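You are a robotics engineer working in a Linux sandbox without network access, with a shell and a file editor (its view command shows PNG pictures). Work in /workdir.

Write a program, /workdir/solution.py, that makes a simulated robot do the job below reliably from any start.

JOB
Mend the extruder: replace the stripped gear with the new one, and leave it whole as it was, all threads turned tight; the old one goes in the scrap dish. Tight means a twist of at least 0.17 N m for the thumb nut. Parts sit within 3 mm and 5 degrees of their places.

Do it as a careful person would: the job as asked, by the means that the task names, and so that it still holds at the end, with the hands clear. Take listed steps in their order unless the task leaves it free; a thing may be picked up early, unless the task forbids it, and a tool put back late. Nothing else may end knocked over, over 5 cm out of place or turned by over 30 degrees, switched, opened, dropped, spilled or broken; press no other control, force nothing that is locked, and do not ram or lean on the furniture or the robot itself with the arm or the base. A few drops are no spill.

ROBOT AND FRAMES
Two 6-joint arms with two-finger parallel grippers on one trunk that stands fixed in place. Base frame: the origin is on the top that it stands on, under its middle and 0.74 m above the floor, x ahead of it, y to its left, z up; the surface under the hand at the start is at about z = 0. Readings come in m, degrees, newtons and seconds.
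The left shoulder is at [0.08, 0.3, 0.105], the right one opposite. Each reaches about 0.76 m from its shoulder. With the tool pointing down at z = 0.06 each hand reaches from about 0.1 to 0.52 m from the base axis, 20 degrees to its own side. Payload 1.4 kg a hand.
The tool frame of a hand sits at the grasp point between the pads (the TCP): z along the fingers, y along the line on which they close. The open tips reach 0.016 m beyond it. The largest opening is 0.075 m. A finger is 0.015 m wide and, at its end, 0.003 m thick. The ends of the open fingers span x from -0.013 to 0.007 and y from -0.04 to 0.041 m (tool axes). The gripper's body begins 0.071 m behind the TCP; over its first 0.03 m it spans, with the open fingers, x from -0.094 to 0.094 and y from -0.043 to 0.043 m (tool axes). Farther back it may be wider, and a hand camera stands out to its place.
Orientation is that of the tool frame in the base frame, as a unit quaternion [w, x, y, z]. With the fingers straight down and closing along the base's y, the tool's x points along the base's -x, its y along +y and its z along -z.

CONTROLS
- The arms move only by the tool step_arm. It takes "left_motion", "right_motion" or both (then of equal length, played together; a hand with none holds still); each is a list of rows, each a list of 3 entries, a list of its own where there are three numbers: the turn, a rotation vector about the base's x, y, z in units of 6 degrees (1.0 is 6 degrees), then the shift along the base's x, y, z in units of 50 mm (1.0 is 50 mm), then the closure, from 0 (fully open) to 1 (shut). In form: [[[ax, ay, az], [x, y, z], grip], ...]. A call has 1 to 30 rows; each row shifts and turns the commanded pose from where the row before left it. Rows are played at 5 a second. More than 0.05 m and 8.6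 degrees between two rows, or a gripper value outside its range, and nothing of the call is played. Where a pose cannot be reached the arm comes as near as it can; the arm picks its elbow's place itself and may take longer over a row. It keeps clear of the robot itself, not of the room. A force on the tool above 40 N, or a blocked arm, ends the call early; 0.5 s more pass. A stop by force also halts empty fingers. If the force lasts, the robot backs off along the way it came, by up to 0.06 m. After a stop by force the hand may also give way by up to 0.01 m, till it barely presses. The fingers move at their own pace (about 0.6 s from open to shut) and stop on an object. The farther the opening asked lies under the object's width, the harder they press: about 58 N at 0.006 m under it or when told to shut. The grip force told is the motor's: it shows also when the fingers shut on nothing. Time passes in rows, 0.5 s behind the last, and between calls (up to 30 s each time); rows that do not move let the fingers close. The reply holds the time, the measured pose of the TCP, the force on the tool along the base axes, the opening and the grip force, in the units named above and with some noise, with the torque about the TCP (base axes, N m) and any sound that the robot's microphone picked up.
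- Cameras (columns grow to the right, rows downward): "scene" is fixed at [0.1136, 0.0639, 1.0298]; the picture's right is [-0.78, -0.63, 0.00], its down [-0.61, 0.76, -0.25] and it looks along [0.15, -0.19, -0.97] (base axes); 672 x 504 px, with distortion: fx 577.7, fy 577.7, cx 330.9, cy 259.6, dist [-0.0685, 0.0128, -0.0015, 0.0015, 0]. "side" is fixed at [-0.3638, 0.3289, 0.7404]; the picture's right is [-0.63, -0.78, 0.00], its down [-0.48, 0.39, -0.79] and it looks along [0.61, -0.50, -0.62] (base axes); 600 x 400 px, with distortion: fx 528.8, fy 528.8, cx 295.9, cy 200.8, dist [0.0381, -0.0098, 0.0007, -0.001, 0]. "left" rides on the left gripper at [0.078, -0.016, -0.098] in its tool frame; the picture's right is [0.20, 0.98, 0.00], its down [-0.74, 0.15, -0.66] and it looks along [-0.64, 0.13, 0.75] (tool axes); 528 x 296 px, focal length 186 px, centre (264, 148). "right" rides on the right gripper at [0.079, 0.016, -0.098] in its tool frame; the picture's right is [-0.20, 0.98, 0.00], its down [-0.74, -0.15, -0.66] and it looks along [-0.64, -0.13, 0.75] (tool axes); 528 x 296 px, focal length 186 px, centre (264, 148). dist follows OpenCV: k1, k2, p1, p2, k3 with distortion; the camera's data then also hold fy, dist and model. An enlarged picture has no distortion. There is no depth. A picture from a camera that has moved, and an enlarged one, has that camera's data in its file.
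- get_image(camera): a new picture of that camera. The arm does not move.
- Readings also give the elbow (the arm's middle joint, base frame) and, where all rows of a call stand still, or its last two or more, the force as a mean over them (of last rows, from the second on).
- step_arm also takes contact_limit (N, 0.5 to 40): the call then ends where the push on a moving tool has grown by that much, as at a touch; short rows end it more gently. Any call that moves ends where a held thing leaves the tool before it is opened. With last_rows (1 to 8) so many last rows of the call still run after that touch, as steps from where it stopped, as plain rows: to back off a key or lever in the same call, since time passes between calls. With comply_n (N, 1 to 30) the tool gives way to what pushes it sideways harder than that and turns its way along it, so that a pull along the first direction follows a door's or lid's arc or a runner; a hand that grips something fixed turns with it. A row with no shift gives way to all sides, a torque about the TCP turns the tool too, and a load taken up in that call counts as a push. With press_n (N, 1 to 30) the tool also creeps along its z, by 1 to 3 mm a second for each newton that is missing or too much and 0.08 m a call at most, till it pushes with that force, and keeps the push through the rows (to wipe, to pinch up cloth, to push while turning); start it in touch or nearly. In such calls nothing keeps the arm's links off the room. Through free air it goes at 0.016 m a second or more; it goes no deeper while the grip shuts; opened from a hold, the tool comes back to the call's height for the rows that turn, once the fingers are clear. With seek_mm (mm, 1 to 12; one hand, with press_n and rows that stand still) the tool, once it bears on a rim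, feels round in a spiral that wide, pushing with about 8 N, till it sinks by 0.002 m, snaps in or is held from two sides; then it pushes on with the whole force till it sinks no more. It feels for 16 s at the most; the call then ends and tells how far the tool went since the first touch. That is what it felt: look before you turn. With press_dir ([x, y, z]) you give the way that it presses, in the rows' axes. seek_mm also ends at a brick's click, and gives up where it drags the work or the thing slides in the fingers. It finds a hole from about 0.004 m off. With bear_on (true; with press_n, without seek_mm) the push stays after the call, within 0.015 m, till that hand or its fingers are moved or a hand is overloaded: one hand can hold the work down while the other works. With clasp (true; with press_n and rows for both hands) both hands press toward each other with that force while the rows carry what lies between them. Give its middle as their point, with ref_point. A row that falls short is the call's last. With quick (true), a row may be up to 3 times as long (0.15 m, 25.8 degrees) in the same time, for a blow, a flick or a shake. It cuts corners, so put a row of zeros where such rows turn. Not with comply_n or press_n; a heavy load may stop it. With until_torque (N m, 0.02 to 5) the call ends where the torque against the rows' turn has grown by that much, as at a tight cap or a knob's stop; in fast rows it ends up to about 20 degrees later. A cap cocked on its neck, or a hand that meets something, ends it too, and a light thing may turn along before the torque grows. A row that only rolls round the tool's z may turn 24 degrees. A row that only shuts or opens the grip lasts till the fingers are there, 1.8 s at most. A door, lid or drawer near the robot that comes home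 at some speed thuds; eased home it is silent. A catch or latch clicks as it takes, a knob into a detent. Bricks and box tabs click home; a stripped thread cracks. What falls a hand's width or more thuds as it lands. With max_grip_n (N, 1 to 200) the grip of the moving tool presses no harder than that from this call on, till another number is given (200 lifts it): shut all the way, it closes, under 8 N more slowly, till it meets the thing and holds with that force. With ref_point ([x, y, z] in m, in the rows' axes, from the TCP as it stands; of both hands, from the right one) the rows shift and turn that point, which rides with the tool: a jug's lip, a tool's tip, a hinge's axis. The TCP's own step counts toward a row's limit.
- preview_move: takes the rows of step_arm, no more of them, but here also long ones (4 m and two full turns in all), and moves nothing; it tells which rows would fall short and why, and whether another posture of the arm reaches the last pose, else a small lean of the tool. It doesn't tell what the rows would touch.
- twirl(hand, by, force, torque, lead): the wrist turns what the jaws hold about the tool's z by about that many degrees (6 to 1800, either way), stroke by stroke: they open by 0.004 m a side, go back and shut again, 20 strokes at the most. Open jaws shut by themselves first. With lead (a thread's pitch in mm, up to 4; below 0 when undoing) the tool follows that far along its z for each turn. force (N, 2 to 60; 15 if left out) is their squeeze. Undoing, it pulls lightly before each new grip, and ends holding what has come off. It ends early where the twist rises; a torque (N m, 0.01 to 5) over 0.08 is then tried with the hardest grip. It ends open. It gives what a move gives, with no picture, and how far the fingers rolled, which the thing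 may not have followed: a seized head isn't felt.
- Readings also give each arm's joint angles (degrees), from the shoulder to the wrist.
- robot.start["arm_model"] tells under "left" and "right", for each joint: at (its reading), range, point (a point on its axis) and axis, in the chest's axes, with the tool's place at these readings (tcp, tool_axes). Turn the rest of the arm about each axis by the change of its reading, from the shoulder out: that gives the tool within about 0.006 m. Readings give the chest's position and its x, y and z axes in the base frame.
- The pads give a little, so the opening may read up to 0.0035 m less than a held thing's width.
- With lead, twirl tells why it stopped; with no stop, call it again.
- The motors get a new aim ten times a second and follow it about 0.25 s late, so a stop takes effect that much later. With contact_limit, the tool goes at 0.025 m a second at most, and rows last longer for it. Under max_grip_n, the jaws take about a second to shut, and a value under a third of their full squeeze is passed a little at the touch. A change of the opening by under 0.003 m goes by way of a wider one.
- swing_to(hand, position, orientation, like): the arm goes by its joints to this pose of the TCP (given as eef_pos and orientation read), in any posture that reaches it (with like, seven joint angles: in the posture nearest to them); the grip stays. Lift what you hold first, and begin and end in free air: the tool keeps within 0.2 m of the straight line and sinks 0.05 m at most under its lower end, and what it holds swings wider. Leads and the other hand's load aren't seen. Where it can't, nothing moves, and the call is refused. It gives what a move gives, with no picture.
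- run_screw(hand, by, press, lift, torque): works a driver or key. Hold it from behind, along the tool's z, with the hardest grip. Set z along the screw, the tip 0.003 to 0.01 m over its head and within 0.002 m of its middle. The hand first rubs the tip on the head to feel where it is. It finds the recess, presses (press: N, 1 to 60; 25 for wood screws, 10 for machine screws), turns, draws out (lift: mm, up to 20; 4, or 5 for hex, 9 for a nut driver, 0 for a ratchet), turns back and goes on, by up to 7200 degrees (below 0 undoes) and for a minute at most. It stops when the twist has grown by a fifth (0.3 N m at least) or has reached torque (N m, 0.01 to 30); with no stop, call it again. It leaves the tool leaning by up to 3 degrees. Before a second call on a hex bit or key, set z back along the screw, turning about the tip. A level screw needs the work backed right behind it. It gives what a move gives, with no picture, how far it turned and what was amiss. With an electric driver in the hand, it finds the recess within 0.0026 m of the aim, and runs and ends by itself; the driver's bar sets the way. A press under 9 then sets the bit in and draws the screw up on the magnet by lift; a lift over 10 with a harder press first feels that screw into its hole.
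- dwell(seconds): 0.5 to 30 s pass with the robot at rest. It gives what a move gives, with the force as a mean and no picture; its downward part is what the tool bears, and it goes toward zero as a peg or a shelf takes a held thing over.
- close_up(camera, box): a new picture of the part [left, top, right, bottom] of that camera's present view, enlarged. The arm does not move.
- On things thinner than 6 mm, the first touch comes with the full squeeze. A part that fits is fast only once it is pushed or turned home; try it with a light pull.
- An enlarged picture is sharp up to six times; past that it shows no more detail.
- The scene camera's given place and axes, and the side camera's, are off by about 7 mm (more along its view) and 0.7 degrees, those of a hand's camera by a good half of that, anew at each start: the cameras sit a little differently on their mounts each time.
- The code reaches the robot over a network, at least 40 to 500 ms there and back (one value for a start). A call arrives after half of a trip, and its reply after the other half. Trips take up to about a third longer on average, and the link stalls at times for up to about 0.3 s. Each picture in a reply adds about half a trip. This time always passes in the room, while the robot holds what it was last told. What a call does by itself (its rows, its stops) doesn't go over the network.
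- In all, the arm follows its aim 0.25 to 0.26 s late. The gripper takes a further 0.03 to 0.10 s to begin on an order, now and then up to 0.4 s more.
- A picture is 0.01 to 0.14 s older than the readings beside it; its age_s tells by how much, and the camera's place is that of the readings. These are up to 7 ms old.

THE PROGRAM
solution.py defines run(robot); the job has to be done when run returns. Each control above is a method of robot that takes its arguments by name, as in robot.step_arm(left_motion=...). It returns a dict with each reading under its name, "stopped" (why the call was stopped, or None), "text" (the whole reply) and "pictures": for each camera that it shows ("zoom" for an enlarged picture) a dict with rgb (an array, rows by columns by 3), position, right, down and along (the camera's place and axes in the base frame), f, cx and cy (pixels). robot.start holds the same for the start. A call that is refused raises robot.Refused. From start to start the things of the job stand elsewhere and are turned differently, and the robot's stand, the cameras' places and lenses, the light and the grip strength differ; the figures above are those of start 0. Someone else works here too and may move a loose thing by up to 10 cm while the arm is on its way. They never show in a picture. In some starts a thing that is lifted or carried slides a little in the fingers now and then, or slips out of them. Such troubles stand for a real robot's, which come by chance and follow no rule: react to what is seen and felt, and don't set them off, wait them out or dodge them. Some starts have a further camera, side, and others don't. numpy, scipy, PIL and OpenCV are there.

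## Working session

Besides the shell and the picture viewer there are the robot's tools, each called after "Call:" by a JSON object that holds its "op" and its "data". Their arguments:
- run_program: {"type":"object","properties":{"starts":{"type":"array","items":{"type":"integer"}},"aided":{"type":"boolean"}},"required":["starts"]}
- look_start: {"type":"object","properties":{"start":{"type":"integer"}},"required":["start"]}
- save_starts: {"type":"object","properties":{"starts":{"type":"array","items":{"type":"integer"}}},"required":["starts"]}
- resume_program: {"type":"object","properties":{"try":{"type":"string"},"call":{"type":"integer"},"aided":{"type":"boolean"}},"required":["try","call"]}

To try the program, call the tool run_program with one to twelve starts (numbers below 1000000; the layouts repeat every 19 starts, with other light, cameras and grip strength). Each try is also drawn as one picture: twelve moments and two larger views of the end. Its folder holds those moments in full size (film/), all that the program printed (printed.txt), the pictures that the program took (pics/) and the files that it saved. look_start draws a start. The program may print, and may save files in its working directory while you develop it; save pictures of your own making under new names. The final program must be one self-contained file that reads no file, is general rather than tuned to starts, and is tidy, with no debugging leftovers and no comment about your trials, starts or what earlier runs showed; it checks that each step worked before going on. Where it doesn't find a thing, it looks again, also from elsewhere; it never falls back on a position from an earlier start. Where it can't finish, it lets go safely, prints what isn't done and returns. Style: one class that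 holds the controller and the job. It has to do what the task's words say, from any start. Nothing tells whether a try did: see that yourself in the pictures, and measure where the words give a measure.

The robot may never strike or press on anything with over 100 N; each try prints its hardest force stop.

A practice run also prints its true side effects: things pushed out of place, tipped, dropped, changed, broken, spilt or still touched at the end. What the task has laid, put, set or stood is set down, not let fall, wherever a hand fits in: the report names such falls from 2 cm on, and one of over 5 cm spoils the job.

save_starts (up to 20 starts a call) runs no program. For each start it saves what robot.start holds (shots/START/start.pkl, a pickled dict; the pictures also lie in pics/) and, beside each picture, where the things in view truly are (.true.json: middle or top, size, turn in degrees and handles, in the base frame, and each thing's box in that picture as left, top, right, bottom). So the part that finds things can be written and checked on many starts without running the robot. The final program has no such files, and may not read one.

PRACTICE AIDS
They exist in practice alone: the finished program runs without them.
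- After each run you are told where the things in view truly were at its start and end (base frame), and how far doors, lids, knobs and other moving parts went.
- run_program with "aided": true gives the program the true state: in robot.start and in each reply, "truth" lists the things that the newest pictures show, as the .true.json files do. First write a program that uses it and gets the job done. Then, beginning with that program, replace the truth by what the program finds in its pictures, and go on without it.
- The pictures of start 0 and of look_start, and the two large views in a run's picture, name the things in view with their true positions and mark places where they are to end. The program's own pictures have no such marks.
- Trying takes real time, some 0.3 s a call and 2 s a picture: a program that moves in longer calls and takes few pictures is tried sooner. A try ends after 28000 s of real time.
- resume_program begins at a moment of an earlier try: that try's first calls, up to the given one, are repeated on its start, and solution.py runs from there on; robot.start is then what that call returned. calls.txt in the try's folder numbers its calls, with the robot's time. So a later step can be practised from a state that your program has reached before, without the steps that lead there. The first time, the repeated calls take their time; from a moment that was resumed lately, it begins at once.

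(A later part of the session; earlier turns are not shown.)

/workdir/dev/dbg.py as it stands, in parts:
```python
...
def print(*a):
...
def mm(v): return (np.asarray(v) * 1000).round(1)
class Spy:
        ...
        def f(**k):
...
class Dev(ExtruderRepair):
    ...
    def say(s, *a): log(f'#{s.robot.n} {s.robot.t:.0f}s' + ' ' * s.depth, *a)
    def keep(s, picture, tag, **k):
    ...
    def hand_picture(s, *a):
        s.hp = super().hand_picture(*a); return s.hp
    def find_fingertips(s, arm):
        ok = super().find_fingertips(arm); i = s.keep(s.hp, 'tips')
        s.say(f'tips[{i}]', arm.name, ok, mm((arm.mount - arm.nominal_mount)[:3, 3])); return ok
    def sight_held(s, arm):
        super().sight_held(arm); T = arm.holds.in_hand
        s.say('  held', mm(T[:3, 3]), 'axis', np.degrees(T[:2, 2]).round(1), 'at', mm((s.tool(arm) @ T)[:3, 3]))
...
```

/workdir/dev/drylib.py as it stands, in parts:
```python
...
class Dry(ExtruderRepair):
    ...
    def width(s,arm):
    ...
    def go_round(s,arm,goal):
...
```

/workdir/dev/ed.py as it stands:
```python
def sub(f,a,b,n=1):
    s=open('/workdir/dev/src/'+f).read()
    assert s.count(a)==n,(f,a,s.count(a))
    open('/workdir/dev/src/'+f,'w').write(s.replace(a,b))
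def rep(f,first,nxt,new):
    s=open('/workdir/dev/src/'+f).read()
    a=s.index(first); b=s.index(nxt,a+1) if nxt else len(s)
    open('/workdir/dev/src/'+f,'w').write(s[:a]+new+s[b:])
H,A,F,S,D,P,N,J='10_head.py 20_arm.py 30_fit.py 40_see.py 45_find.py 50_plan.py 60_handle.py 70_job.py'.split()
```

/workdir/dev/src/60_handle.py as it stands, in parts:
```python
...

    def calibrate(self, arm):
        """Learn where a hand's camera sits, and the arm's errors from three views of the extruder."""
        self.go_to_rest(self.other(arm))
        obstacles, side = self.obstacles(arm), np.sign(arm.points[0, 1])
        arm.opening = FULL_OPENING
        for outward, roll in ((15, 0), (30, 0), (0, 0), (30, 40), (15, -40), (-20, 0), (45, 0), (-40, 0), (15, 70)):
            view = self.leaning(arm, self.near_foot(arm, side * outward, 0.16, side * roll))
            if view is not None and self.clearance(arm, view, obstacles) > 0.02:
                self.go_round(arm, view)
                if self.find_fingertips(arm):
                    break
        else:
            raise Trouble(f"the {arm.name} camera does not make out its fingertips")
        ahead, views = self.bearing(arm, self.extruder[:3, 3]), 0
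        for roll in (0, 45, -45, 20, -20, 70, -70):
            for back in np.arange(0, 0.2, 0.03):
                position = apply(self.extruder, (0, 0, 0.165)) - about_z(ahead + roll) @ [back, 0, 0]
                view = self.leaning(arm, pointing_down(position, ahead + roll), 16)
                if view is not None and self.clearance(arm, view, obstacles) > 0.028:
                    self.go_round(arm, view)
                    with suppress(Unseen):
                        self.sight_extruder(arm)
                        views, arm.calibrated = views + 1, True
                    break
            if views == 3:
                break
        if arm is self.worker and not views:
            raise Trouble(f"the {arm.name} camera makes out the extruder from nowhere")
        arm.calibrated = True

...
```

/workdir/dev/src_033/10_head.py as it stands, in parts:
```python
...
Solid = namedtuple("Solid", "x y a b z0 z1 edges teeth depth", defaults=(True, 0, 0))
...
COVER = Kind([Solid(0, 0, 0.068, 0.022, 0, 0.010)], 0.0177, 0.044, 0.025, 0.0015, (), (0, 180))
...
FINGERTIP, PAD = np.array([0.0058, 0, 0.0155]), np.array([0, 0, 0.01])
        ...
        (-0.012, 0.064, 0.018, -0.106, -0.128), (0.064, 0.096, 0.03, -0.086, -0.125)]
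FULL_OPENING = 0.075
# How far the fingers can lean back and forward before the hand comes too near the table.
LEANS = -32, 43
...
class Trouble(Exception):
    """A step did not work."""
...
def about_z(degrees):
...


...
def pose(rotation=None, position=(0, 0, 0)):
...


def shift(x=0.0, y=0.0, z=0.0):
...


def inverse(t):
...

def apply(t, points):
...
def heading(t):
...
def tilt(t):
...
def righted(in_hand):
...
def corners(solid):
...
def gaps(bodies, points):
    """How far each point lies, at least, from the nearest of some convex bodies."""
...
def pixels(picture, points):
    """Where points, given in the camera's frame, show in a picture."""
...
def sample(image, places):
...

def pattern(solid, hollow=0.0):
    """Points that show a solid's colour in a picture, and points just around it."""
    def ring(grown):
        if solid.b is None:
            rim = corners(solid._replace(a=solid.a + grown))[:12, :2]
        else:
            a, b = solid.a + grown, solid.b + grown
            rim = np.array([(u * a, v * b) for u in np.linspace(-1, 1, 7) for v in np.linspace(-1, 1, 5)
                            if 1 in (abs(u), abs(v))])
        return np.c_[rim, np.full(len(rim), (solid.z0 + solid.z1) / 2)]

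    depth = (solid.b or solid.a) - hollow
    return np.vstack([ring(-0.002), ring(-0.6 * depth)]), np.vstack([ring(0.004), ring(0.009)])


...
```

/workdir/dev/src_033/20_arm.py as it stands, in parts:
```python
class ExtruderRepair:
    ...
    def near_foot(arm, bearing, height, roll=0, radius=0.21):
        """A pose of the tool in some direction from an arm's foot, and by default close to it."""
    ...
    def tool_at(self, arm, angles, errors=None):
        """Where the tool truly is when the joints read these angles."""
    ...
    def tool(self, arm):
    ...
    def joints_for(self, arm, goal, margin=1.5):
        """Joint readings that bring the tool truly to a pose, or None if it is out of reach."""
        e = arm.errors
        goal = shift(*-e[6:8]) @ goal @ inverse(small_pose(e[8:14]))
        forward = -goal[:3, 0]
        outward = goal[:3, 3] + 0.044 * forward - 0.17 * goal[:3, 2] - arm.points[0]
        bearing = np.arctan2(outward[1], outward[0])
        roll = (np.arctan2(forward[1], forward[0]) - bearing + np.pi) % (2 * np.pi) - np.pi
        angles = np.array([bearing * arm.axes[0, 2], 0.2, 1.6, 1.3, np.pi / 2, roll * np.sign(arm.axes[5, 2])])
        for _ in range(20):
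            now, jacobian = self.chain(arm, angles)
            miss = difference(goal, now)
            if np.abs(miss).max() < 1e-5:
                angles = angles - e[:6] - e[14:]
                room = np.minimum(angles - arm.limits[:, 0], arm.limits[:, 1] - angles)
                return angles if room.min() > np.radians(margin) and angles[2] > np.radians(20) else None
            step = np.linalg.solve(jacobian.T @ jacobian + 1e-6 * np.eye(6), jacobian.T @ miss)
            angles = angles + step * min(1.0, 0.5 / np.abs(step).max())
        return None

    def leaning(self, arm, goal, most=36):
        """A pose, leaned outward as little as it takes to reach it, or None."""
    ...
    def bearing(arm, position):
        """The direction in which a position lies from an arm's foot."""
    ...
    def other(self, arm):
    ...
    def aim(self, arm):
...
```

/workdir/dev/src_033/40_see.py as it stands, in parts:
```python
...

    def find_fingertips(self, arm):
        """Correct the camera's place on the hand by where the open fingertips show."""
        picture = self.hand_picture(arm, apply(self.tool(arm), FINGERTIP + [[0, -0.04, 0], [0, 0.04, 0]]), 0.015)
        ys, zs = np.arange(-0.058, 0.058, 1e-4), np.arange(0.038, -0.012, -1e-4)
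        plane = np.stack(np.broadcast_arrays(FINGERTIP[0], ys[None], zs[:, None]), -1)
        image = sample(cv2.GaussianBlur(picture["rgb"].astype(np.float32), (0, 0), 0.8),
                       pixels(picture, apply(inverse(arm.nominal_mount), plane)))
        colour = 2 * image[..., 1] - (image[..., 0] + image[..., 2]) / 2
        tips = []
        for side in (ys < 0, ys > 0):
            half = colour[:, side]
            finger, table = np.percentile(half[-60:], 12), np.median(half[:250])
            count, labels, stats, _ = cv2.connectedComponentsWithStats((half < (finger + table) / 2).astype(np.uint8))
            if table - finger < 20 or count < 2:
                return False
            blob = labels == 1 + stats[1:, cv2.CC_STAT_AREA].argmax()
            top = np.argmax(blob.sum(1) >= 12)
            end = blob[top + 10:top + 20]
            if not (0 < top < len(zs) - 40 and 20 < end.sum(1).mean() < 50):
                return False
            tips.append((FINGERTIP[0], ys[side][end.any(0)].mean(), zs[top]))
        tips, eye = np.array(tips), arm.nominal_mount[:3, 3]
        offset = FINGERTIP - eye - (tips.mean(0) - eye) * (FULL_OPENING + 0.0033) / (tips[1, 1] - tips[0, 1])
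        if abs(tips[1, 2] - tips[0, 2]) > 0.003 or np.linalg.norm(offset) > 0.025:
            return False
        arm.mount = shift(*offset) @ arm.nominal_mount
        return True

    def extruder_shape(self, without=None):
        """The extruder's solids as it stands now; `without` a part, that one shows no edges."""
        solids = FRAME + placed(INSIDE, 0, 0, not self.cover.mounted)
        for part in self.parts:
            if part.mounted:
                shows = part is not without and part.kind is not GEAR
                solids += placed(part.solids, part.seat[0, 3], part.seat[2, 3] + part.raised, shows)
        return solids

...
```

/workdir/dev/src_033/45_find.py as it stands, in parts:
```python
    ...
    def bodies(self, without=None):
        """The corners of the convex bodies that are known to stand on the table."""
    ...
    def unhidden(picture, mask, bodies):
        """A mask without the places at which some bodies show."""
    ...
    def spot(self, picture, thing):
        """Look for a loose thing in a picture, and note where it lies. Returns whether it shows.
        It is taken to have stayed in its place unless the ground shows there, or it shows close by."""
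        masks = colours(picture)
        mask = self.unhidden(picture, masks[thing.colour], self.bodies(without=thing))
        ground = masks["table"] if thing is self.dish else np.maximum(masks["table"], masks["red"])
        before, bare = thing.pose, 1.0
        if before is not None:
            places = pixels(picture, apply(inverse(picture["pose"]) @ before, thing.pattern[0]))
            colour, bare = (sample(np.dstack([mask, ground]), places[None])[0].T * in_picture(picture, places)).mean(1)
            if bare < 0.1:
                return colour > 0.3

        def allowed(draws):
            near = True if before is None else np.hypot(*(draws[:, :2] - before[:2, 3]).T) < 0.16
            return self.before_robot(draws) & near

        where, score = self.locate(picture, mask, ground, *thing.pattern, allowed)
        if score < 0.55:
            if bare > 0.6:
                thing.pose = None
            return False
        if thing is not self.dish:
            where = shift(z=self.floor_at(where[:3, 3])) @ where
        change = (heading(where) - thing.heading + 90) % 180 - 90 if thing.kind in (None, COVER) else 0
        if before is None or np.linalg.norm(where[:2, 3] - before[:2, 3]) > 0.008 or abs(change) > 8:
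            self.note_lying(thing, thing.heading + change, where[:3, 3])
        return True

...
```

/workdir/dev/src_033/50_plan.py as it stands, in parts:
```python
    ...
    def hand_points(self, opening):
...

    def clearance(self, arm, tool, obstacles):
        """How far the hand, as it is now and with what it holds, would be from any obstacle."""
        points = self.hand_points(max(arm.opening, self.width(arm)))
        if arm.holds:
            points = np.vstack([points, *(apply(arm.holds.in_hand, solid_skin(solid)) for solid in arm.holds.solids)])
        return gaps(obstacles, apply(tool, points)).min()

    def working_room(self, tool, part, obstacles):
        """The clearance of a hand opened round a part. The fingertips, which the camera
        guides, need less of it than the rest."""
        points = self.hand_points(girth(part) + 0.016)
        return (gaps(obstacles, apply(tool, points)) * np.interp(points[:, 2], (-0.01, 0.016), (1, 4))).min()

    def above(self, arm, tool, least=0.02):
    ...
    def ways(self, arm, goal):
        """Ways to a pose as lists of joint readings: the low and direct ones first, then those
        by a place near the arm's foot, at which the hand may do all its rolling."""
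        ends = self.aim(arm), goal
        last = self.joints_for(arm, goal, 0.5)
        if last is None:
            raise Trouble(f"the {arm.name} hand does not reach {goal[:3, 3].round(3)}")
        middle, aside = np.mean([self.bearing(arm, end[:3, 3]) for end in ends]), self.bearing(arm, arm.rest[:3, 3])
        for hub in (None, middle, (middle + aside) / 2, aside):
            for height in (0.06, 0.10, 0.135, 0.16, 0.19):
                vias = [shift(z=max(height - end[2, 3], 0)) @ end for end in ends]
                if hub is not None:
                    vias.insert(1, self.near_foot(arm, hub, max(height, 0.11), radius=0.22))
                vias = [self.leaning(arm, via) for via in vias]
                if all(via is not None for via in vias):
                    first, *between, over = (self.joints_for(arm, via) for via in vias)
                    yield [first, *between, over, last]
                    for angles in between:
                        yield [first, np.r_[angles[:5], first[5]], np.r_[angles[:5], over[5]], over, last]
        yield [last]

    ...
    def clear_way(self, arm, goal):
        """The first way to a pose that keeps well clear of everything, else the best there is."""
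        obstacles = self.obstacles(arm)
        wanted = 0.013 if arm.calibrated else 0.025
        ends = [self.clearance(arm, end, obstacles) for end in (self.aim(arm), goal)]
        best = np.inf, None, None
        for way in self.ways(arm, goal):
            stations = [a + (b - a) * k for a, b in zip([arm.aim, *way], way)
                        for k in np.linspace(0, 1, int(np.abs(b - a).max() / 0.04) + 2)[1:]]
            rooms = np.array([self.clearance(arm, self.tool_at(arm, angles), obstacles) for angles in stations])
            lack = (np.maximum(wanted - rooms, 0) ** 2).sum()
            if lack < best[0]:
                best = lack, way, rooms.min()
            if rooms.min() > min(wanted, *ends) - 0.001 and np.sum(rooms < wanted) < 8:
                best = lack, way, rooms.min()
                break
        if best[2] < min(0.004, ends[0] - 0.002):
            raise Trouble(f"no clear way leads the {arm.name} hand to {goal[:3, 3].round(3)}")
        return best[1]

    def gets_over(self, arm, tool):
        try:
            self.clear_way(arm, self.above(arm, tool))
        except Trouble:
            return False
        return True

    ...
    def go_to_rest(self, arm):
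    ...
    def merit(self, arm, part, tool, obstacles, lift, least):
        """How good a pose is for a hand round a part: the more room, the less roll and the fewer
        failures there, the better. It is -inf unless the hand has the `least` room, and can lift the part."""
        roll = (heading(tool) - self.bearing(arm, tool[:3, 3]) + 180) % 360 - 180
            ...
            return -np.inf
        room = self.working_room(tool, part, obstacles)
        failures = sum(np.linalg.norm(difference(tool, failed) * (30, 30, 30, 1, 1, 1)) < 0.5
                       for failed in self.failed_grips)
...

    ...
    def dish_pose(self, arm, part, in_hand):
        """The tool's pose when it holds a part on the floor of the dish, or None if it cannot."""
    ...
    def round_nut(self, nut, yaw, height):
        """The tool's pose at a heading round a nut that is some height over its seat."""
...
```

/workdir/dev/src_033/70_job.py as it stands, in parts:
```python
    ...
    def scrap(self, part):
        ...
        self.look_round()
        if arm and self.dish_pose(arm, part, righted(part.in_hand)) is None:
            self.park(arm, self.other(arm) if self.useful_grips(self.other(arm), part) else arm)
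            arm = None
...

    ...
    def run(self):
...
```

View /tmp/m1.png

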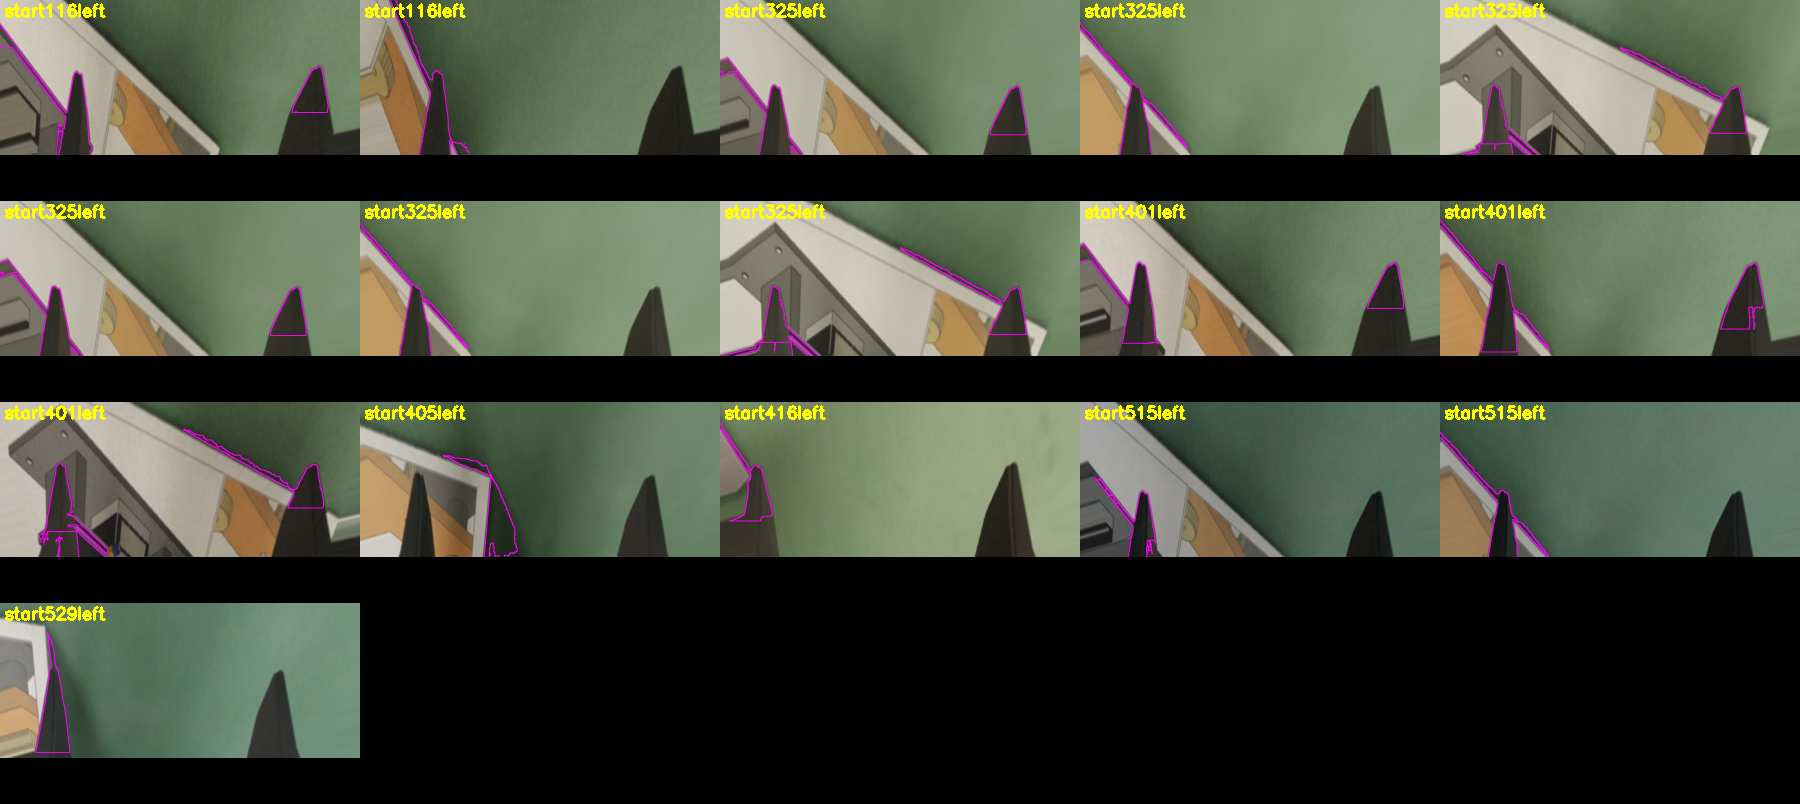

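```bash
cd /workdir/dev && cp -r src src_034 && cat > /tmp/e.py <<'EOF'
import sys; sys.path.insert(0,'/workdir/dev')
from ed import *
rep(S,'    def find_fingertips(self, arm):','    def extruder_shape(','''    def camera_offset(self, arm):
        """How far the camera is off its nominal place on the hand, by where the open fingertips show,
        or None. A fingertip is darker than what lies close to both its sides, even in a shadow."""
        picture = self.hand_picture(arm, apply(self.tool(arm), FINGERTIP + [[0, -0.04, 0], [0, 0.04, 0]]), 0.015)
        ys, zs = np.arange(-0.058, 0.058, 1e-4), np.arange(0.038, -0.012, -1e-4)
        plane = np.stack(np.broadcast_arrays(FINGERTIP[0], ys[None], zs[:, None]), -1)
        image = sample(cv2.GaussianBlur(picture["rgb"].astype(np.float32), (0, 0), 0.8),
                       pixels(picture, apply(inverse(arm.nominal_mount), plane)))
        colour = 2 * image[..., 1] - (image[..., 0] + image[..., 2]) / 2
        tips = []
        for side in (ys < 0, ys > 0):
            half = colour[:, side]
            finger = np.percentile(half[-60:], 12)
            table = cv2.morphologyEx(half, cv2.MORPH_CLOSE, np.ones((1, 121), np.uint8))
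            dark = (half < (finger + table) / 2) & (table - finger > 12)
            count, labels, stats, _ = cv2.connectedComponentsWithStats(dark.astype(np.uint8))
            if count < 2:
                return None
            blob = labels == 1 + stats[1:, cv2.CC_STAT_AREA].argmax()
            top = np.argmax(blob.sum(1) >= 12)
            end = blob[top + 10:top + 20]
            if not (0 < top < len(zs) - 40 and 20 < end.sum(1).mean() < 50):
                return None
            tips.append((FINGERTIP[0], ys[side][end.any(0)].mean(), zs[top]))
        tips, eye = np.array(tips), arm.nominal_mount[:3, 3]
        offset = FINGERTIP - eye - (tips.mean(0) - eye) * (FULL_OPENING + 0.0033) / (tips[1, 1] - tips[0, 1])
        return offset if abs(tips[1, 2] - tips[0, 2]) < 0.003 and np.linalg.norm(offset) < 0.025 else None

''')
rep(N,'    def calibrate(self, arm):','        ahead, views =','''    def measure_mount(self, arm):
        """Learn where a hand's camera sits, by looking at the fingertips until two views agree."""
        obstacles, side, offsets = self.obstacles(arm), np.sign(arm.points[0, 1]), []
        for outward, roll in ((15, 0), (30, 0), (0, 0), (30, 40), (15, -40), (-20, 0), (45, 0), (-40, 0), (15, 70)):
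            view = self.leaning(arm, self.near_foot(arm, side * outward, 0.16, side * roll))
            if view is None or self.clearance(arm, view, obstacles) < 0.02:
                continue
            self.go_round(arm, view)
            offset = self.camera_offset(arm)
            if offset is not None:
                arm.mount = shift(*offset) @ arm.nominal_mount
                if any(np.linalg.norm(offset - earlier) < 0.0008 for earlier in offsets):
                    break
                offsets.append(offset)
        if not offsets:
            raise Trouble(f"the {arm.name} camera does not make out its fingertips")

    def calibrate(self, arm):
        """Learn where a hand's camera sits, and the arm's errors from three views of the extruder."""
        self.go_to_rest(self.other(arm))
        arm.opening = FULL_OPENING
        self.measure_mount(arm)
        obstacles = self.obstacles(arm)
''')
sub(H,'''FULL_OPENING = 0.075
''','''# The middle of the wrist in tool axes, how far its motor stands out from there, and that motor's radius.
WRIST, MOTOR_OUT, MOTOR_RADIUS = np.array([-0.044, 0, -0.17]), 0.088, 0.032
FULL_OPENING = 0.075
''')
sub(A,'''        outward = goal[:3, 3] + 0.044 * forward - 0.17 * goal[:3, 2] - arm.points[0]
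''','''        outward = apply(goal, WRIST) - arm.points[0]
''')
sub(P,'''    def clearance(self, arm, tool, obstacles):''','''    def motor_points(self, arm, tool):
        """The outer rim of the wrist's motor, which points away from the arm's foot however the hand rolls."""
        wrist = apply(tool, WRIST)
        axis = np.cross(tool[:3, 2], about_z(self.bearing(arm, wrist))[:, 1])
        axis /= np.linalg.norm(axis)
        motor = pose(np.c_[tool[:3, 2], np.cross(axis, tool[:3, 2]), axis], wrist)
        return apply(motor, corners(Solid(0, 0, MOTOR_RADIUS, None, 0, MOTOR_OUT)))

    def clearance(self, arm, tool, obstacles):''')
sub(P,'''        return gaps(obstacles, apply(tool, points)).min()

    def working_room(self, tool, part, obstacles):''','''        return gaps(obstacles, np.vstack([apply(tool, points), self.motor_points(arm, tool)])).min()

    def working_room(self, arm, tool, part, obstacles):''')
sub(P,'''        return (gaps(obstacles, apply(tool, points)) * np.interp(points[:, 2], (-0.01, 0.016), (1, 4))).min()
''','''        rooms = gaps(obstacles, apply(tool, points)) * np.interp(points[:, 2], (-0.01, 0.016), (1, 4))
        return min(rooms.min(), gaps(obstacles, self.motor_points(arm, tool)).min())
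''')
sub(P,'self.working_room(tool, part, obstacles)','self.working_room(arm, tool, part, obstacles)')
sub(P,'''self.working_room(
                    self.round_nut(nut, yaw, 0), nut, obstacles)''','''self.working_room(
                    arm, self.round_nut(nut, yaw, 0), nut, obstacles)''')
sub(P,'"""The outer rim of the wrist\'s motor, which','"""The rims of the wrist\'s motor, which')
sub(H,'''def pattern(solid, hollow=0.0):''','''def uncut(mask):
    """A mask without the patches that run out of the picture, since their size cannot be told."""
    labels = cv2.connectedComponents(mask.astype(np.uint8))[1]
    return mask * ~np.isin(labels, np.r_[labels[0], labels[-1], labels[:, 0], labels[:, -1]])


def pattern(solid, hollow=0.0):''')
sub(D,'''        mask = self.unhidden(picture, masks[thing.colour], self.bodies(without=thing))
''','''        mask = masks[thing.colour] if thing.kind in (None, COVER) else uncut(masks[thing.colour])
        mask = self.unhidden(picture, mask, self.bodies(without=thing))
''')
EOF
python3 /tmp/e.py && python3 - <<'EOF'
s=open('/workdir/dev/dbg.py').read()
a=s.index('    def find_fingertips'); b=s.index('    def sight_held')
s=s[:a]+'''    def camera_offset(s, arm):
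        o = super().camera_offset(arm); i = s.keep(s.hp, 'tips')
        s.say(f'tips[{i}]', arm.name, o is not None, mm(np.zeros(3) if o is None else o)); return o
'''+s[b:]
open('/workdir/dev/dbg.py','w').write(s)
EOF
grep -n "find_fingertips\|working_room" *.py src/*.py | grep -v "^final\|^t[0-9]"; cat dry.py drylib.py | head -120
```

```text
drylib.py:18:    def find_fingertips(s,a): return True
e2.py:8:    j.find_fingertips(a)
e4.py:12:    j.find_fingertips(a)
e5.py:10:    j.move(a,pointing_down([0.25,0.25,0.15],-30)); j.find_fingertips(a)
e5.py:14:    j.move(b,pointing_down([0.25,-0.25,0.15],30)); j.find_fingertips(b)
mc2.py:23:            if j.working_room(tool,p,j.obstacles(arm,p))<0.008: r+='-tight'
src/50_plan.py:32:    def working_room(self, arm, tool, part, obstacles):
src/50_plan.py:138:        room = self.working_room(arm, tool, part, obstacles)
src/50_plan.py:267:            if reached(yaw, 0) and reached(yaw, THREAD) and self.working_room(
from drylib import *
out=[]
def print(*a):
    t=' '.join(map(str,a))
    if not t.startswith(('Done','The ')): out.append(t)
import builtins,t9; t9.print=print
for n in (map(int,sys.argv[1:]) if sys.argv[1:] else range(19)):
    j=Dry(n); t=time.time(); out.clear()
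    try: j.run()
    except SystemError: pass
    except Exception: traceback.print_exc()
    builtins.print(n,out,f'{j.rows/5:.0f}s calls{j.calls} cpu{time.time()-t:.0f} room{min(j.minroom)*1000:.0f}',list(j.down.values()),[p.lean for p in j.parts],' '.join(dict.fromkeys(j.notes)),flush=True)
from t9 import *
import traceback,os
class Refused(Exception): pass
class Dry(ExtruderRepair):
    def __init__(s,n):
        d,T=start(n); r=R(d); r.Refused=Refused; super().__init__(r); s.T=T; s.rows=0; s.calls=0; s.minroom=[]; s.notes=[]; s.down={}
    def P(s,name,z=0): return pose(about_z(s.T[name]['yaw']),(*s.T[name]['centre'][:2],z))
    def find_easel(s,p): s.easel=s.P('leaflet')
    def find_extruder(s,p): s.extruder=s.P('extruder cover')
    def spot(s,p,t):
        if t.pose is None: t.pose=s.P(t.name); t.heading=heading(t.pose)
        return True
    def look_round(s):
        c=cv2.dilate(s.bare,np.ones((1,1)));  s.bare=s.fakebare()
    def fakebare(s):
        m=np.zeros_like(s.bare); q=pixels(s.overview,apply(inverse(s.overview["pose"]),[(0.0,-.45,0),(.5,-.45,0),(.5,.45,0),(0,.45,0)])); cv2.fillConvexPoly(m,q.astype(np.int32),1); m[0]=m[-1]=0; m[:,0]=m[:,-1]=0; return m
    def hand_picture(s,*a): return None
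    def find_fingertips(s,a): return True
    def sight_extruder(s,arm,without=None):
        arm.errors[3]=np.radians(float(os.environ.get('J4',0))); arm.errors[5]=np.radians(float(os.environ.get('J6',0)))
        pl=pixels(arm.lens,apply(inverse(s.camera(arm))@s.extruder,points_of(FRAME)))
        v=in_picture(arm.lens,pl).mean()
        if v<0.7: s.notes.append(f'view{v:.2f}')
    def sight_lying(s,*a): pass
    def sight_held(s,*a): pass
    def sight_mounted(s,arm,part): return True
    def width(s,arm):
        if s.extruder is None: return arm.opening
        for p in s.parts:
            w=s.tool(arm)@p.in_hand if arm.holds is p else s.where(p)
            if w is not None and np.linalg.norm(apply(w,(0,0,p.kind.grip))-s.tool(arm)[:3,3])<(0.035 if p.kind is COVER else 0.007): return max(arm.opening,p.kind.width-0.001)
        return arm.opening
    def push(s,arm):
        p=arm.holds
        if not p: return 0
        w=s.aim(arm)@p.in_hand; z=s.floor_at(w[:3,3])
        if np.linalg.norm((inverse(s.extruder@p.seat)@w)[:2,3])<0.005: z=p.seat[2,3]+(THREAD if p.kind is NUT else 0)
        return max(0,z-w[2,3])*2300
    def held_height(s,arm,part): return max(super().held_height(arm,part),(THREAD if part.kind is NUT else 0))
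    def twist(s,arm):
        return 0.5 if any(p.mounted and p.raised<1e-4 and np.linalg.norm(s.where(p)[:2,3]-s.tool(arm)[:2,3])<0.01 for p in s.nuts) else 0
    def play(s,arm,steps,rest=0,**o):
        arm.resting=False; s.calls+=1; s.rows+=len(steps)+rest+3
        now=s.chain(arm,arm.aim)[0]; q=arm.aim
        for st in steps:
            assert np.linalg.norm(st[:3])<0.05*(3 if o.get('quick') else 1) and np.linalg.norm(st[3:])<(0.45 if o.get('quick') else 0.15),st
            now=pose(turn(st[3:])@now[:3,:3],now[:3,3]+st[:3])
            for _ in range(6):
                a,J=s.chain(arm,q); q=q+np.linalg.solve(J.T@J+1e-7*np.eye(6),J.T@difference(now,a))
            cam=(now@arm.mount)[:2,3]; dd=np.linalg.norm(cam-arm.points[0,:2])
            if dd<0.1: s.notes.append(f'cam{dd:.3f}')
        arm.angles=q
        return False
    def go_round(s,arm,goal):
        f=s.follow; obs=s.obstacles(arm)
        def g(arm,way,**k):
            st=[a+(b-a)*k for a,b in zip([arm.aim,*way],way) for k in np.linspace(0,1,12)[1:]]
            s.minroom.append(min(s.clearance(arm,s.tool_at(arm,q),obs) for q in st)); return f(arm,way,**k)
        s.follow=g
        try: super().go_round(arm,goal)
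        finally: del s.follow
    def set_down(s,arm,tool):
        p=arm.holds; super().set_down(arm,tool); s.notes.append(f"{arm.name[0]}:{p.name.split()[0]}@{(p.pose[:2,3]*100).round().astype(int).tolist()}")
    def swing(s,arm,nut):
        r=super().swing(arm,nut); k=f'sw{r[1]-r[0]:.0f}'
        s.down[nut.name]=k; return r
    def back_off(s,p): raise SystemError('trouble')
```

```bash
cd /workdir/dev && cat > /tmp/e.py <<'EOF'
import sys; sys.path.insert(0,'/workdir/dev')
from ed import *
sub(D,'''        mask = masks[thing.colour] if thing.kind in (None, COVER) else uncut(masks[thing.colour])
        mask = self.unhidden(picture, mask, self.bodies(without=thing))
''','''        mask = self.unhidden(picture, masks[thing.colour], self.bodies(without=thing))
        if thing.kind not in (None, COVER):
            mask = uncut(mask)
''')
EOF
python3 /tmp/e.py; sed -i 's/def find_fingertips(s,a): return True/def camera_offset(s,a): return np.zeros(3)/' drylib.py; nproc; grep -l "new_gear" t*.py; (OMP_NUM_THREADS=1 python3 dry.py 0 1 2 3 4 5 6 7 8 9 > /tmp/d1.txt 2>&1 &  OMP_NUM_THREADS=1 python3 dry.py 10 11 12 13 14 15 16 17 18 > /tmp/d2.txt 2>&1; wait); cat /tmp/d1.txt /tmp/d2.txt | cut -c1-260
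```

```text
2
t10.py
t9.py
Still running in the background as job /tmp/bash_jobs.1000/393407925c99 (pid 12015).
```

```bash
cd /workdir/dev && cat t10.py off.py | head -60; cat /tmp/d1.txt /tmp/d2.txt | cut -c1-260
```

```text
from t9 import *
import os
from multiprocessing import Pool
def one(n):
    d,T=start(n); t=time.process_time(); j=J(R(d)); j.sc=[]; p=j.scene_picture()
    j.notes=[]; j.find_extruder(p); j.find_easel(p)
    j.spot(p,j.dish); j.spot(p,j.new_gear)
    def e(w,name,mod=360): return 'unseen' if name not in T else None if w is None else (*((w[:2,3]-T[name]['centre'][:2])*1000).round().astype(int).tolist(),round((heading(w)-T[name]['yaw']+mod/2)%mod-mod/2))
    r=dict(L=e(j.easel,'leaflet'),E=e(j.extruder,'extruder cover'),D=e(j.dish.pose,'scrap dish',180),G=e(j.new_gear.pose,'new gear',1))
    bad=[k for k,v in r.items() if v is None or (v!='unseen' and (np.hypot(*v[:2])>35 or abs(v[2])>(5 if k!='D' else 10)))]
    return n,bad,r,round(time.process_time()-t,1),getattr(j,'notes','')
if __name__=='__main__':
    ns=[int(a) for a in sys.argv[1:]] or sorted(map(int,os.listdir('/workdir/shots')))
    with Pool(2) as P: out=P.map(one,ns,1)
    pickle.dump(out,open('/tmp/t10.pkl','wb'))
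    for o in out:
        if o[1] or sys.argv[1:]: print(*o)
    print(len(out),'mean cpu',np.mean([o[3] for o in out]).round(1))
import pickle,json,glob,sys,time
exec(open('/workdir/dev/src/10_head.py').read())
np.set_printoptions(suppress=True,linewidth=200)
def start(s):
    d=pickle.load(open(f'/workdir/shots/{s}/start.pkl','rb'))
    T={}
    for t in json.load(open(f'/workdir/shots/{s}/pics/000_scene.true.json'))['things']: T.setdefault(t['name'],t)
    return d,T
def undist(p):
    if 'dist' not in p: return p
    K=np.array([[p['f'],0,p['cx']-.5],[0,p.get('fy',p['f']),p['cy']-.5],[0,0,1]])
    q=dict(p); q['rgb']=cv2.undistort(p['rgb'],K,np.array(p['dist'])); q.pop('dist'); return q
0 [] 733s calls349 cpu51 room5 ['sw170', 'sw170'] [0, 0, 4, 0, 0, 0] l:feed@[28, 36] l:first@[8, 12] l:second@[36, 40] l:cover@[30, 24] l:stripped@[22, -13]
1 [] 746s calls364 cpu60 room6 ['sw170', 'sw170'] [0, 0, 0, 0, 0, 0] l:feed@[34, 20] l:first@[36, 12] l:second@[20, 42] l:cover@[30, 36] l:stripped@[18, -4] l:stripped@[24, -15] view0.68 view0.69
2 [] 737s calls364 cpu53 room6 ['sw170', 'sw170'] [0, 0, 0, 0, 0, 0] l:feed@[26, 30] l:first@[20, -2] l:second@[28, -4] l:cover@[24, 42] l:stripped@[14, 6] l:stripped@[24, -15] view0.68 view0.69
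3 [] 781s calls371 cpu86 room6 ['sw170', 'sw170'] [0, 0, 4, 0, 0, 0] l:feed@[26, 42] l:first@[8, 12] l:second@[34, 42] l:cover@[24, 22] l:stripped@[14, -2] r:stripped@[25, -27]
4 [] 773s calls371 cpu69 room5 ['sw170', 'sw170'] [0, 0, 4, 0, 0, 0] l:feed@[30, 32] l:first@[34, 40] l:second@[26, 42] l:cover@[28, 20] l:stripped@[14, -2] r:stripped@[19, -22]
5 [] 783s calls371 cpu112 room6 ['sw170', 'sw170'] [0, 0, 4, 0, 0, 0] l:feed@[26, 42] l:first@[8, 12] l:second@[36, 42] l:cover@[24, 22] l:stripped@[14, -2] r:stripped@[20, -23]
6 [] 732s calls349 cpu66 room6 ['sw170', 'sw170'] [0, 0, 0, 0, 0, 0] l:feed@[26, -2] l:first@[38, 42] l:second@[20, 42] l:cover@[26, 36] l:stripped@[16, -11] view0.68 view0.69
7 [] 724s calls349 cpu45 room6 ['sw170', 'sw170'] [0, 0, 0, 0, 0, 0] l:feed@[34, 24] l:first@[34, 6] l:second@[44, 32] l:cover@[30, 34] l:stripped@[23, -6] view0.68 view0.69
10 [] 773s calls371 cpu82 room5 ['sw170', 'sw170'] [0, 0, 4, 0, 0, 0] l:feed@[30, 32] l:first@[34, 40] l:second@[26, 42] l:cover@[28, 20] l:stripped@[14, -2] r:stripped@[25, -27]
11 [] 775s calls371 cpu50 room5 ['sw170', 'sw170'] [0, 0, 4, 0, 0, 0] l:feed@[30, 32] l:first@[34, 40] l:second@[26, 42] l:cover@[26, 20] l:stripped@[31, -9] r:new@[36, 2]
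12 [] 715s calls349 cpu43 room6 ['sw170', 'sw170'] [0, 0, 0, 0, 0, 0] l:feed@[34, 18] l:first@[26, 42] l:second@[34, 40] l:cover@[30, 30] l:stripped@[14, -7] view0.68 view0.69
13 [] 727s calls349 cpu38 room5 ['sw170', 'sw170'] [0, 0, 4, 0, 0, 0] l:feed@[30, 32] l:first@[34, 40] l:second@[26, 42] l:cover@[28, 20] l:stripped@[16, -10]
14 [] 747s calls364 cpu65 room6 ['sw170', 'sw170'] [0, 0, 0, 0, 0, 0] l:feed@[14, -2] l:first@[20, 42] l:second@[18, -6] l:cover@[28, 36] l:stripped@[14, 6] l:stripped@[24, -15] view0.68 view0.69
15 ['Trouble: no clear way leads the left hand to [ 0.131 -0.1    0.071].'] 343s calls152 cpu64 room6 ['sw170', 'sw170'] [0, 0, 4, 0, 0, 0] l:feed@[24, 18] l:first@[22, 42] l:second@[42, 42] l:cover@[30, 34]
16 [] 766s calls411 cpu62 room6 ['sw70', 'sw170'] [0, 0, 0, 0, 0, 0] l:feed@[30, 22] l:first@[30, 2] l:second@[20, -4] l:cover@[28, 38] l:stripped@[10, 7]
17 [] 712s calls349 cpu46 room6 ['sw170', 'sw170'] [0, 0, 0, 0, 0, 0] l:feed@[36, 8] view0.68 l:first@[18, -2] l:second@[44, 32] l:cover@[28, 36] l:stripped@[10, 9]
18 [] 769s calls371 cpu77 room6 ['sw170', 'sw170'] [0, 0, 0, 0, 0, 0] l:feed@[24, 22] l:first@[30, 4] l:second@[30, 14] l:cover@[30, 34] l:stripped@[14, -8] r:stripped@[19, -22]
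```

```bash
cd /workdir/dev && tail -2 /tmp/d1.txt | cut -c1-250; cat > t26.py <<'EOF'
from drylib import *
import builtins,t9
class D(Dry):
    def clear_way(s,arm,goal):
        try: return super().clear_way(arm,goal)
        except Trouble:
            obs=s.obstacles(arm)
            for nm,T in (('from',s.aim(arm)),('goal',goal)):
                mp=s.motor_points(arm,T); hp=apply(T,s.hand_points(s.width(arm)))
                print(nm,(T[:3,3]*1000).round(),round(heading(T)),round(tilt(T)),'motor',round(gaps(obs,mp).min(),4),np.argmin([gaps([o],mp).min() for o in obs])-len(obs),'hand',round(gaps(obs,hp).min(),4),np.argmin([gaps([o],hp).min() for o in obs])-len(obs))
            for k,way in enumerate(s.ways(arm,goal)):
                st=[a+(b-a)*k for a,b in zip([arm.aim,*way],way) for k in np.linspace(0,1,12)[1:]]
                Ts=[s.tool_at(arm,q) for q in st]
                m=[gaps(obs,s.motor_points(arm,T)).min() for T in Ts]; c=[s.clearance(arm,T,obs) for T in Ts]
                T=Ts[np.argmin(c)]; pts=np.vstack([apply(T,s.hand_points(s.width(arm))),s.motor_points(arm,T)])
                print(k,len(way),'motor',round(min(m),4),'all',round(min(c),4),(T[:3,3]*1000).round(),round(heading(T)),np.argmin([gaps([o],pts).min() for o in obs])-len(obs))
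            raise
j=D(int(sys.argv[1]))
try: j.run()
except SystemError: pass
EOF
OMP_NUM_THREADS=1 python3 t26.py 15 | tail -50
```

```text
8 [] 743s calls364 cpu52 room6 ['sw170', 'sw170'] [0, 0, 0, 0, 0, 0] l:feed@[26, 42] l:first@[34, 40] l:second@[18, -4] l:cover@[30, 30] l:stripped@[14, 2] l:stripped@[24, -15] view0.68
9 [] 767s calls371 cpu80 room5 ['sw170', 'sw170'] [0, 0, 0, 0, 0, 0] l:feed@[28, 38] l:first@[8, 12] l:second@[36, 36] l:cover@[30, 26] l:stripped@[14, 0] r:stripped@[24, -22] view0.69
Done: find the things.
Done: take off the feed knob.
Done: take off the first thumb nut.
Done: take off the second thumb nut.
Done: take off the cover.
from [235.   8. 113.] -90 0 motor 0.1238 -1 hand 0.014 -23
goal [ 131. -100.   71.] -47 0 motor 0.0207 -1 hand 0.0181 -6
0 3 motor 0.0207 all -0.0013 [219. -12. 107.] -82 -23
1 3 motor 0.0202 all 0.0003 [219. -12. 112.] -82 -23
2 3 motor 0.0207 all 0.0043 [ 131. -100.  135.] -47 -6
3 3 motor 0.0207 all -0.0021 [ 131. -100.  160.] -48 -6
4 3 motor 0.0207 all -0.0067 [ 131. -100.  190.] -48 -6
5 4 motor 0.0207 all 0.0046 [216.  22. 116.] -86 -25
6 5 motor 0.0207 all -0.0044 [133. -39. 100.] -44 -6
7 4 motor 0.0202 all 0.0046 [216.  22. 116.] -86 -25
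8 5 motor 0.0202 all -0.0044 [134. -41. 119.] -44 -6
9 4 motor 0.0207 all -0.0006 [134. -84. 138.] -49 -6
10 5 motor 0.0207 all -0.0072 [133. -54. 144.] -45 -6
11 4 motor 0.0207 all -0.0039 [134. -83. 162.] -49 -6
12 5 motor 0.0207 all -0.0094 [133. -69. 165.] -46 -6
13 4 motor 0.0207 all -0.0075 [133. -83. 193.] -50 -6
14 5 motor 0.0207 all -0.01 [132. -84. 194.] -47 -6
15 4 motor 0.0207 all -0.0012 [225.  -1. 100.] -40 -23
16 5 motor 0.0207 all -0.0026 [221.  -8. 100.] -29 -23
17 4 motor 0.0202 all -0.0007 [252.  45. 116.] -79 -25
18 5 motor 0.0202 all -0.0005 [246.  27. 115.] -87 -25
19 4 motor 0.0207 all 0.004 [244.  26. 137.] -84 -25
20 5 motor 0.0207 all 0.004 [246.  27. 137.] -87 -25
21 4 motor 0.0207 all -0.0021 [ 131. -100.  160.] -48 -6
22 5 motor 0.0207 all -0.0021 [ 131. -100.  160.] -48 -6
23 4 motor 0.0207 all -0.0067 [ 131. -100.  190.] -48 -6
24 5 motor 0.0207 all -0.0067 [ 131. -100.  190.] -48 -6
25 4 motor 0.0071 all -0.0152 [334. 200. 111.] -8 -8
26 5 motor 0.0071 all -0.0117 [331. 230. 113.] 20 -8
27 4 motor 0.0104 all -0.0106 [335. 200. 123.] -8 -8
28 5 motor 0.0104 all -0.0084 [332. 230. 121.] 20 -8
29 4 motor 0.0207 all 0.0033 [319. 247. 141.] -23 -8
30 5 motor 0.0207 all 0.0014 [320. 270. 142.] 28 -8
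31 4 motor 0.0207 all -0.0021 [ 131. -100.  160.] -48 -6
32 5 motor 0.0207 all -0.0021 [ 131. -100.  160.] -48 -6
33 4 motor 0.0207 all -0.0067 [ 131. -100.  190.] -48 -6
34 5 motor 0.0207 all -0.0067 [ 131. -100.  190.] -48 -6
35 1 motor 0.0207 all -0.0013 [219. -12. 107.] -82 -23
Trouble: no clear way leads the left hand to [ 0.131 -0.1    0.071].
```

```bash
cd /workdir/dev && cat > /tmp/e.py <<'EOF'
import sys; sys.path.insert(0,'/workdir/dev')
from ed import *
rep(P,'        best = np.inf, None, None\n        for way in self.ways','    def gets_over(','''        best, least_lack = None, np.inf
        for way in self.ways(arm, goal):
            stations = [a + (b - a) * k for a, b in zip([arm.aim, *way], way)
                        for k in np.linspace(0, 1, int(np.abs(b - a).max() / 0.04) + 2)[1:]]
            rooms = np.array([self.clearance(arm, self.tool_at(arm, angles), obstacles) for angles in stations])
            if rooms.min() < min(0.004, ends[0] - 0.002):
                continue
            if rooms.min() > min(wanted, *ends) - 0.001 and np.sum(rooms < wanted) < 8:
                return way
            lack = (np.maximum(wanted - rooms, 0) ** 2).sum()
            if lack < least_lack:
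                best, least_lack = way, lack
        if best is None:
            raise Trouble(f"no clear way leads the {arm.name} hand to {goal[:3, 3].round(3)}")
        return best

''')
sub(J,'''        if arm and self.dish_pose(arm, part, righted(part.in_hand)) is None:
''','''        tool = self.dish_pose(arm, part, righted(part.in_hand)) if arm else None
        if arm and (tool is None or not self.gets_over(arm, tool)):
''')
EOF
python3 /tmp/e.py; (OMP_NUM_THREADS=1 python3 dry.py 15 | cut -c1-250 & OMP_NUM_THREADS=1 python3 dry.py 0 | cut -c1-250; wait); OMP_NUM_THREADS=1 timeout 400 python3 t10.py
```

```text
0 [] 733s calls349 cpu53 room5 ['sw170', 'sw170'] [0, 0, 4, 0, 0, 0] l:feed@[28, 36] l:first@[8, 12] l:second@[36, 40] l:cover@[30, 24] l:stripped@[22, -13]
15 [] 737s calls349 cpu171 room5 ['sw170', 'sw170'] [0, 0, 4, 0, 0, 0] l:feed@[24, 18] l:first@[22, 42] l:second@[42, 42] l:cover@[30, 34] l:stripped@[13, -10]
208 ['L'] {'L': (27, -26, 0), 'E': (21, -15, -1), 'D': (19, -22, 0), 'G': (20, -18, 0)} 1.9 []
251 ['L'] {'L': (33, -13, -1), 'E': (26, -7, -1), 'D': (23, -8, -1), 'G': (27, -8, 0)} 1.3 []
79 mean cpu 2.5
```

```bash
cd /workdir/dev && python3 - <<'EOF'
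s=open('drylib.py').read()
s=s.replace("s.minroom.append(min(s.clearance(arm,s.tool_at(arm,q),obs) for q in st)); return f(arm,way,**k)",
"""m=min(s.clearance(arm,s.tool_at(arm,q),obs) for q in st); s.minroom.append(m)
            e=min(0.012,s.clearance(arm,s.aim(arm),obs),s.clearance(arm,goal,obs))
            if m<e-0.002: s.notes.append(f'TIGHT{m*1000:.0f}/{e*1000:.0f}{(goal[:3,3]*100).round().astype(int).tolist()}')
            return f(arm,way,**k)""")
open('drylib.py','w').write(s)
EOF
cat > /tmp/e.py <<'EOF'
import sys; sys.path.insert(0,'/workdir/dev')
from ed import *
sub(P,'''            for height in (0.06, 0.10, 0.135, 0.16, 0.19):
                vias = [shift(z=max(height - end[2, 3], 0)) @ end for end in ends]
                if hub is not None:
                    vias.insert(1, self.near_foot(arm, hub, max(height, 0.11), radius=0.22))
''','''            for heights in ((0.06, 0.06), (0.10, 0.10), (0.135, 0.135), (0.135, 0.10), (0.10, 0.135),
                            (0.16, 0.16), (0.19, 0.19)):
                vias = [shift(z=max(height - end[2, 3], 0)) @ end for end, height in zip(ends, heights)]
                if hub is not None:
                    vias.insert(1, self.near_foot(arm, hub, max(*heights, 0.11), radius=0.22))
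''')
EOF
python3 /tmp/e.py; (OMP_NUM_THREADS=1 python3 dry.py 15 0 1 2 3 4 5 6 7 8 > /tmp/d1.txt 2>&1 &  OMP_NUM_THREADS=1 python3 dry.py 9 10 11 12 13 14 16 17 18 > /tmp/d2.txt 2>&1; wait)
```

```text
Still running in the background as job /tmp/bash_jobs.1000/b4f1b200be72 (pid 12148).
```

```bash
cat /tmp/d1.txt /tmp/d2.txt | sed 's/\[.sw.*0\] l:feed/l:feed/' | cut -c1-260; top -bn1 | head -12
```

```text
15 [] 742s calls349 cpu279 room5 l:feed@[24, 18] l:first@[22, 42] l:second@[42, 42] l:cover@[30, 34] TIGHT5/8[13, -10, 7] l:stripped@[13, -10]
0 [] 733s calls349 cpu68 room5 l:feed@[28, 36] l:first@[8, 12] l:second@[36, 40] l:cover@[30, 24] l:stripped@[22, -13]
1 [] 746s calls364 cpu75 room6 l:feed@[34, 20] l:first@[36, 12] l:second@[20, 42] l:cover@[30, 36] l:stripped@[18, -4] l:stripped@[24, -15] view0.68 view0.69
2 [] 737s calls364 cpu73 room6 l:feed@[26, 30] l:first@[20, -2] l:second@[28, -4] l:cover@[24, 42] l:stripped@[14, 6] l:stripped@[24, -15] view0.68 view0.69
3 [] 781s calls371 cpu142 room6 l:feed@[26, 42] l:first@[8, 12] l:second@[34, 42] l:cover@[24, 22] l:stripped@[14, -2] r:stripped@[25, -27]
4 [] 773s calls371 cpu92 room5 l:feed@[30, 32] l:first@[34, 40] l:second@[26, 42] l:cover@[28, 20] l:stripped@[14, -2] r:stripped@[19, -22]
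5 [] 783s calls371 cpu130 room6 l:feed@[26, 42] l:first@[8, 12] l:second@[36, 42] l:cover@[24, 22] l:stripped@[14, -2] r:stripped@[20, -23]
6 [] 732s calls349 cpu90 room6 l:feed@[26, -2] l:first@[38, 42] l:second@[20, 42] l:cover@[26, 36] l:stripped@[16, -11] view0.68 view0.69
9 [] 767s calls371 cpu96 room5 l:feed@[28, 38] l:first@[8, 12] l:second@[36, 36] l:cover@[30, 26] l:stripped@[14, 0] r:stripped@[24, -22] view0.69
10 [] 773s calls371 cpu101 room5 l:feed@[30, 32] l:first@[34, 40] l:second@[26, 42] l:cover@[28, 20] l:stripped@[14, -2] r:stripped@[25, -27]
11 [] 775s calls371 cpu64 room5 l:feed@[30, 32] l:first@[34, 40] l:second@[26, 42] l:cover@[26, 20] l:stripped@[31, -9] r:new@[36, 2]
12 [] 715s calls349 cpu49 room6 l:feed@[34, 18] l:first@[26, 42] l:second@[34, 40] l:cover@[30, 30] l:stripped@[14, -7] view0.68 view0.69
13 [] 727s calls349 cpu61 room5 l:feed@[30, 32] l:first@[34, 40] l:second@[26, 42] l:cover@[28, 20] l:stripped@[16, -10]
14 [] 747s calls364 cpu89 room6 l:feed@[14, -2] l:first@[20, 42] l:second@[18, -6] l:cover@[28, 36] l:stripped@[14, 6] l:stripped@[24, -15] view0.68 view0.69
16 [] 766s calls411 cpu68 room6 l:feed@[30, 22] l:first@[30, 2] l:second@[20, -4] l:cover@[28, 38] l:stripped@[10, 7]
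17 [] 712s calls349 cpu62 room6 l:feed@[36, 8] view0.68 l:first@[18, -2] l:second@[44, 32] l:cover@[28, 36] l:stripped@[10, 9]
18 [] 769s calls371 cpu91 room6 l:feed@[24, 22] l:first@[30, 4] l:second@[30, 14] l:cover@[30, 34] l:stripped@[14, -8] r:stripped@[19, -22]
top - 06:10:39 up 17:38,  0 users,  load average: 1.00, 1.35, 1.58
Tasks: 84 total, 2 running, 82 sleep, 0 d-sleep, 0 stopped, 0 zombie
%Cpu(s): 51.2 us,  2.4 sy,  0.0 ni, 46.3 id,  0.0 wa,  0.0 hi,  0.0 si,  0.0 st 
MiB Mem :   3984.7 total,   3282.3 free,    458.9 used,    510.1 buff/cache     
MiB Swap:      0.0 total,      0.0 free,      0.0 used.   3525.9 avail Mem 

  PID USER      PR  NI    VIRT    RES    SHR S  %CPU  %MEM     TIME+ COMMAND
12154 agent     20   0  490476 115784  49472 R  98.2   2.8  16:19.39 python3.13
 7882 root      20   0       0      0      0 I   4.9   0.0   2:59.56 kdamond.0
    1 root      10 -10   67532  14764   9996 S   0.0   0.4   5:45.30 process_a+
    2 root      20   0       0      0      0 S   0.0   0.0   0:00.03 kthreadd
    3 root      20   0       0      0      0 S   0.0   0.0   0:00.00 pool_work+
```

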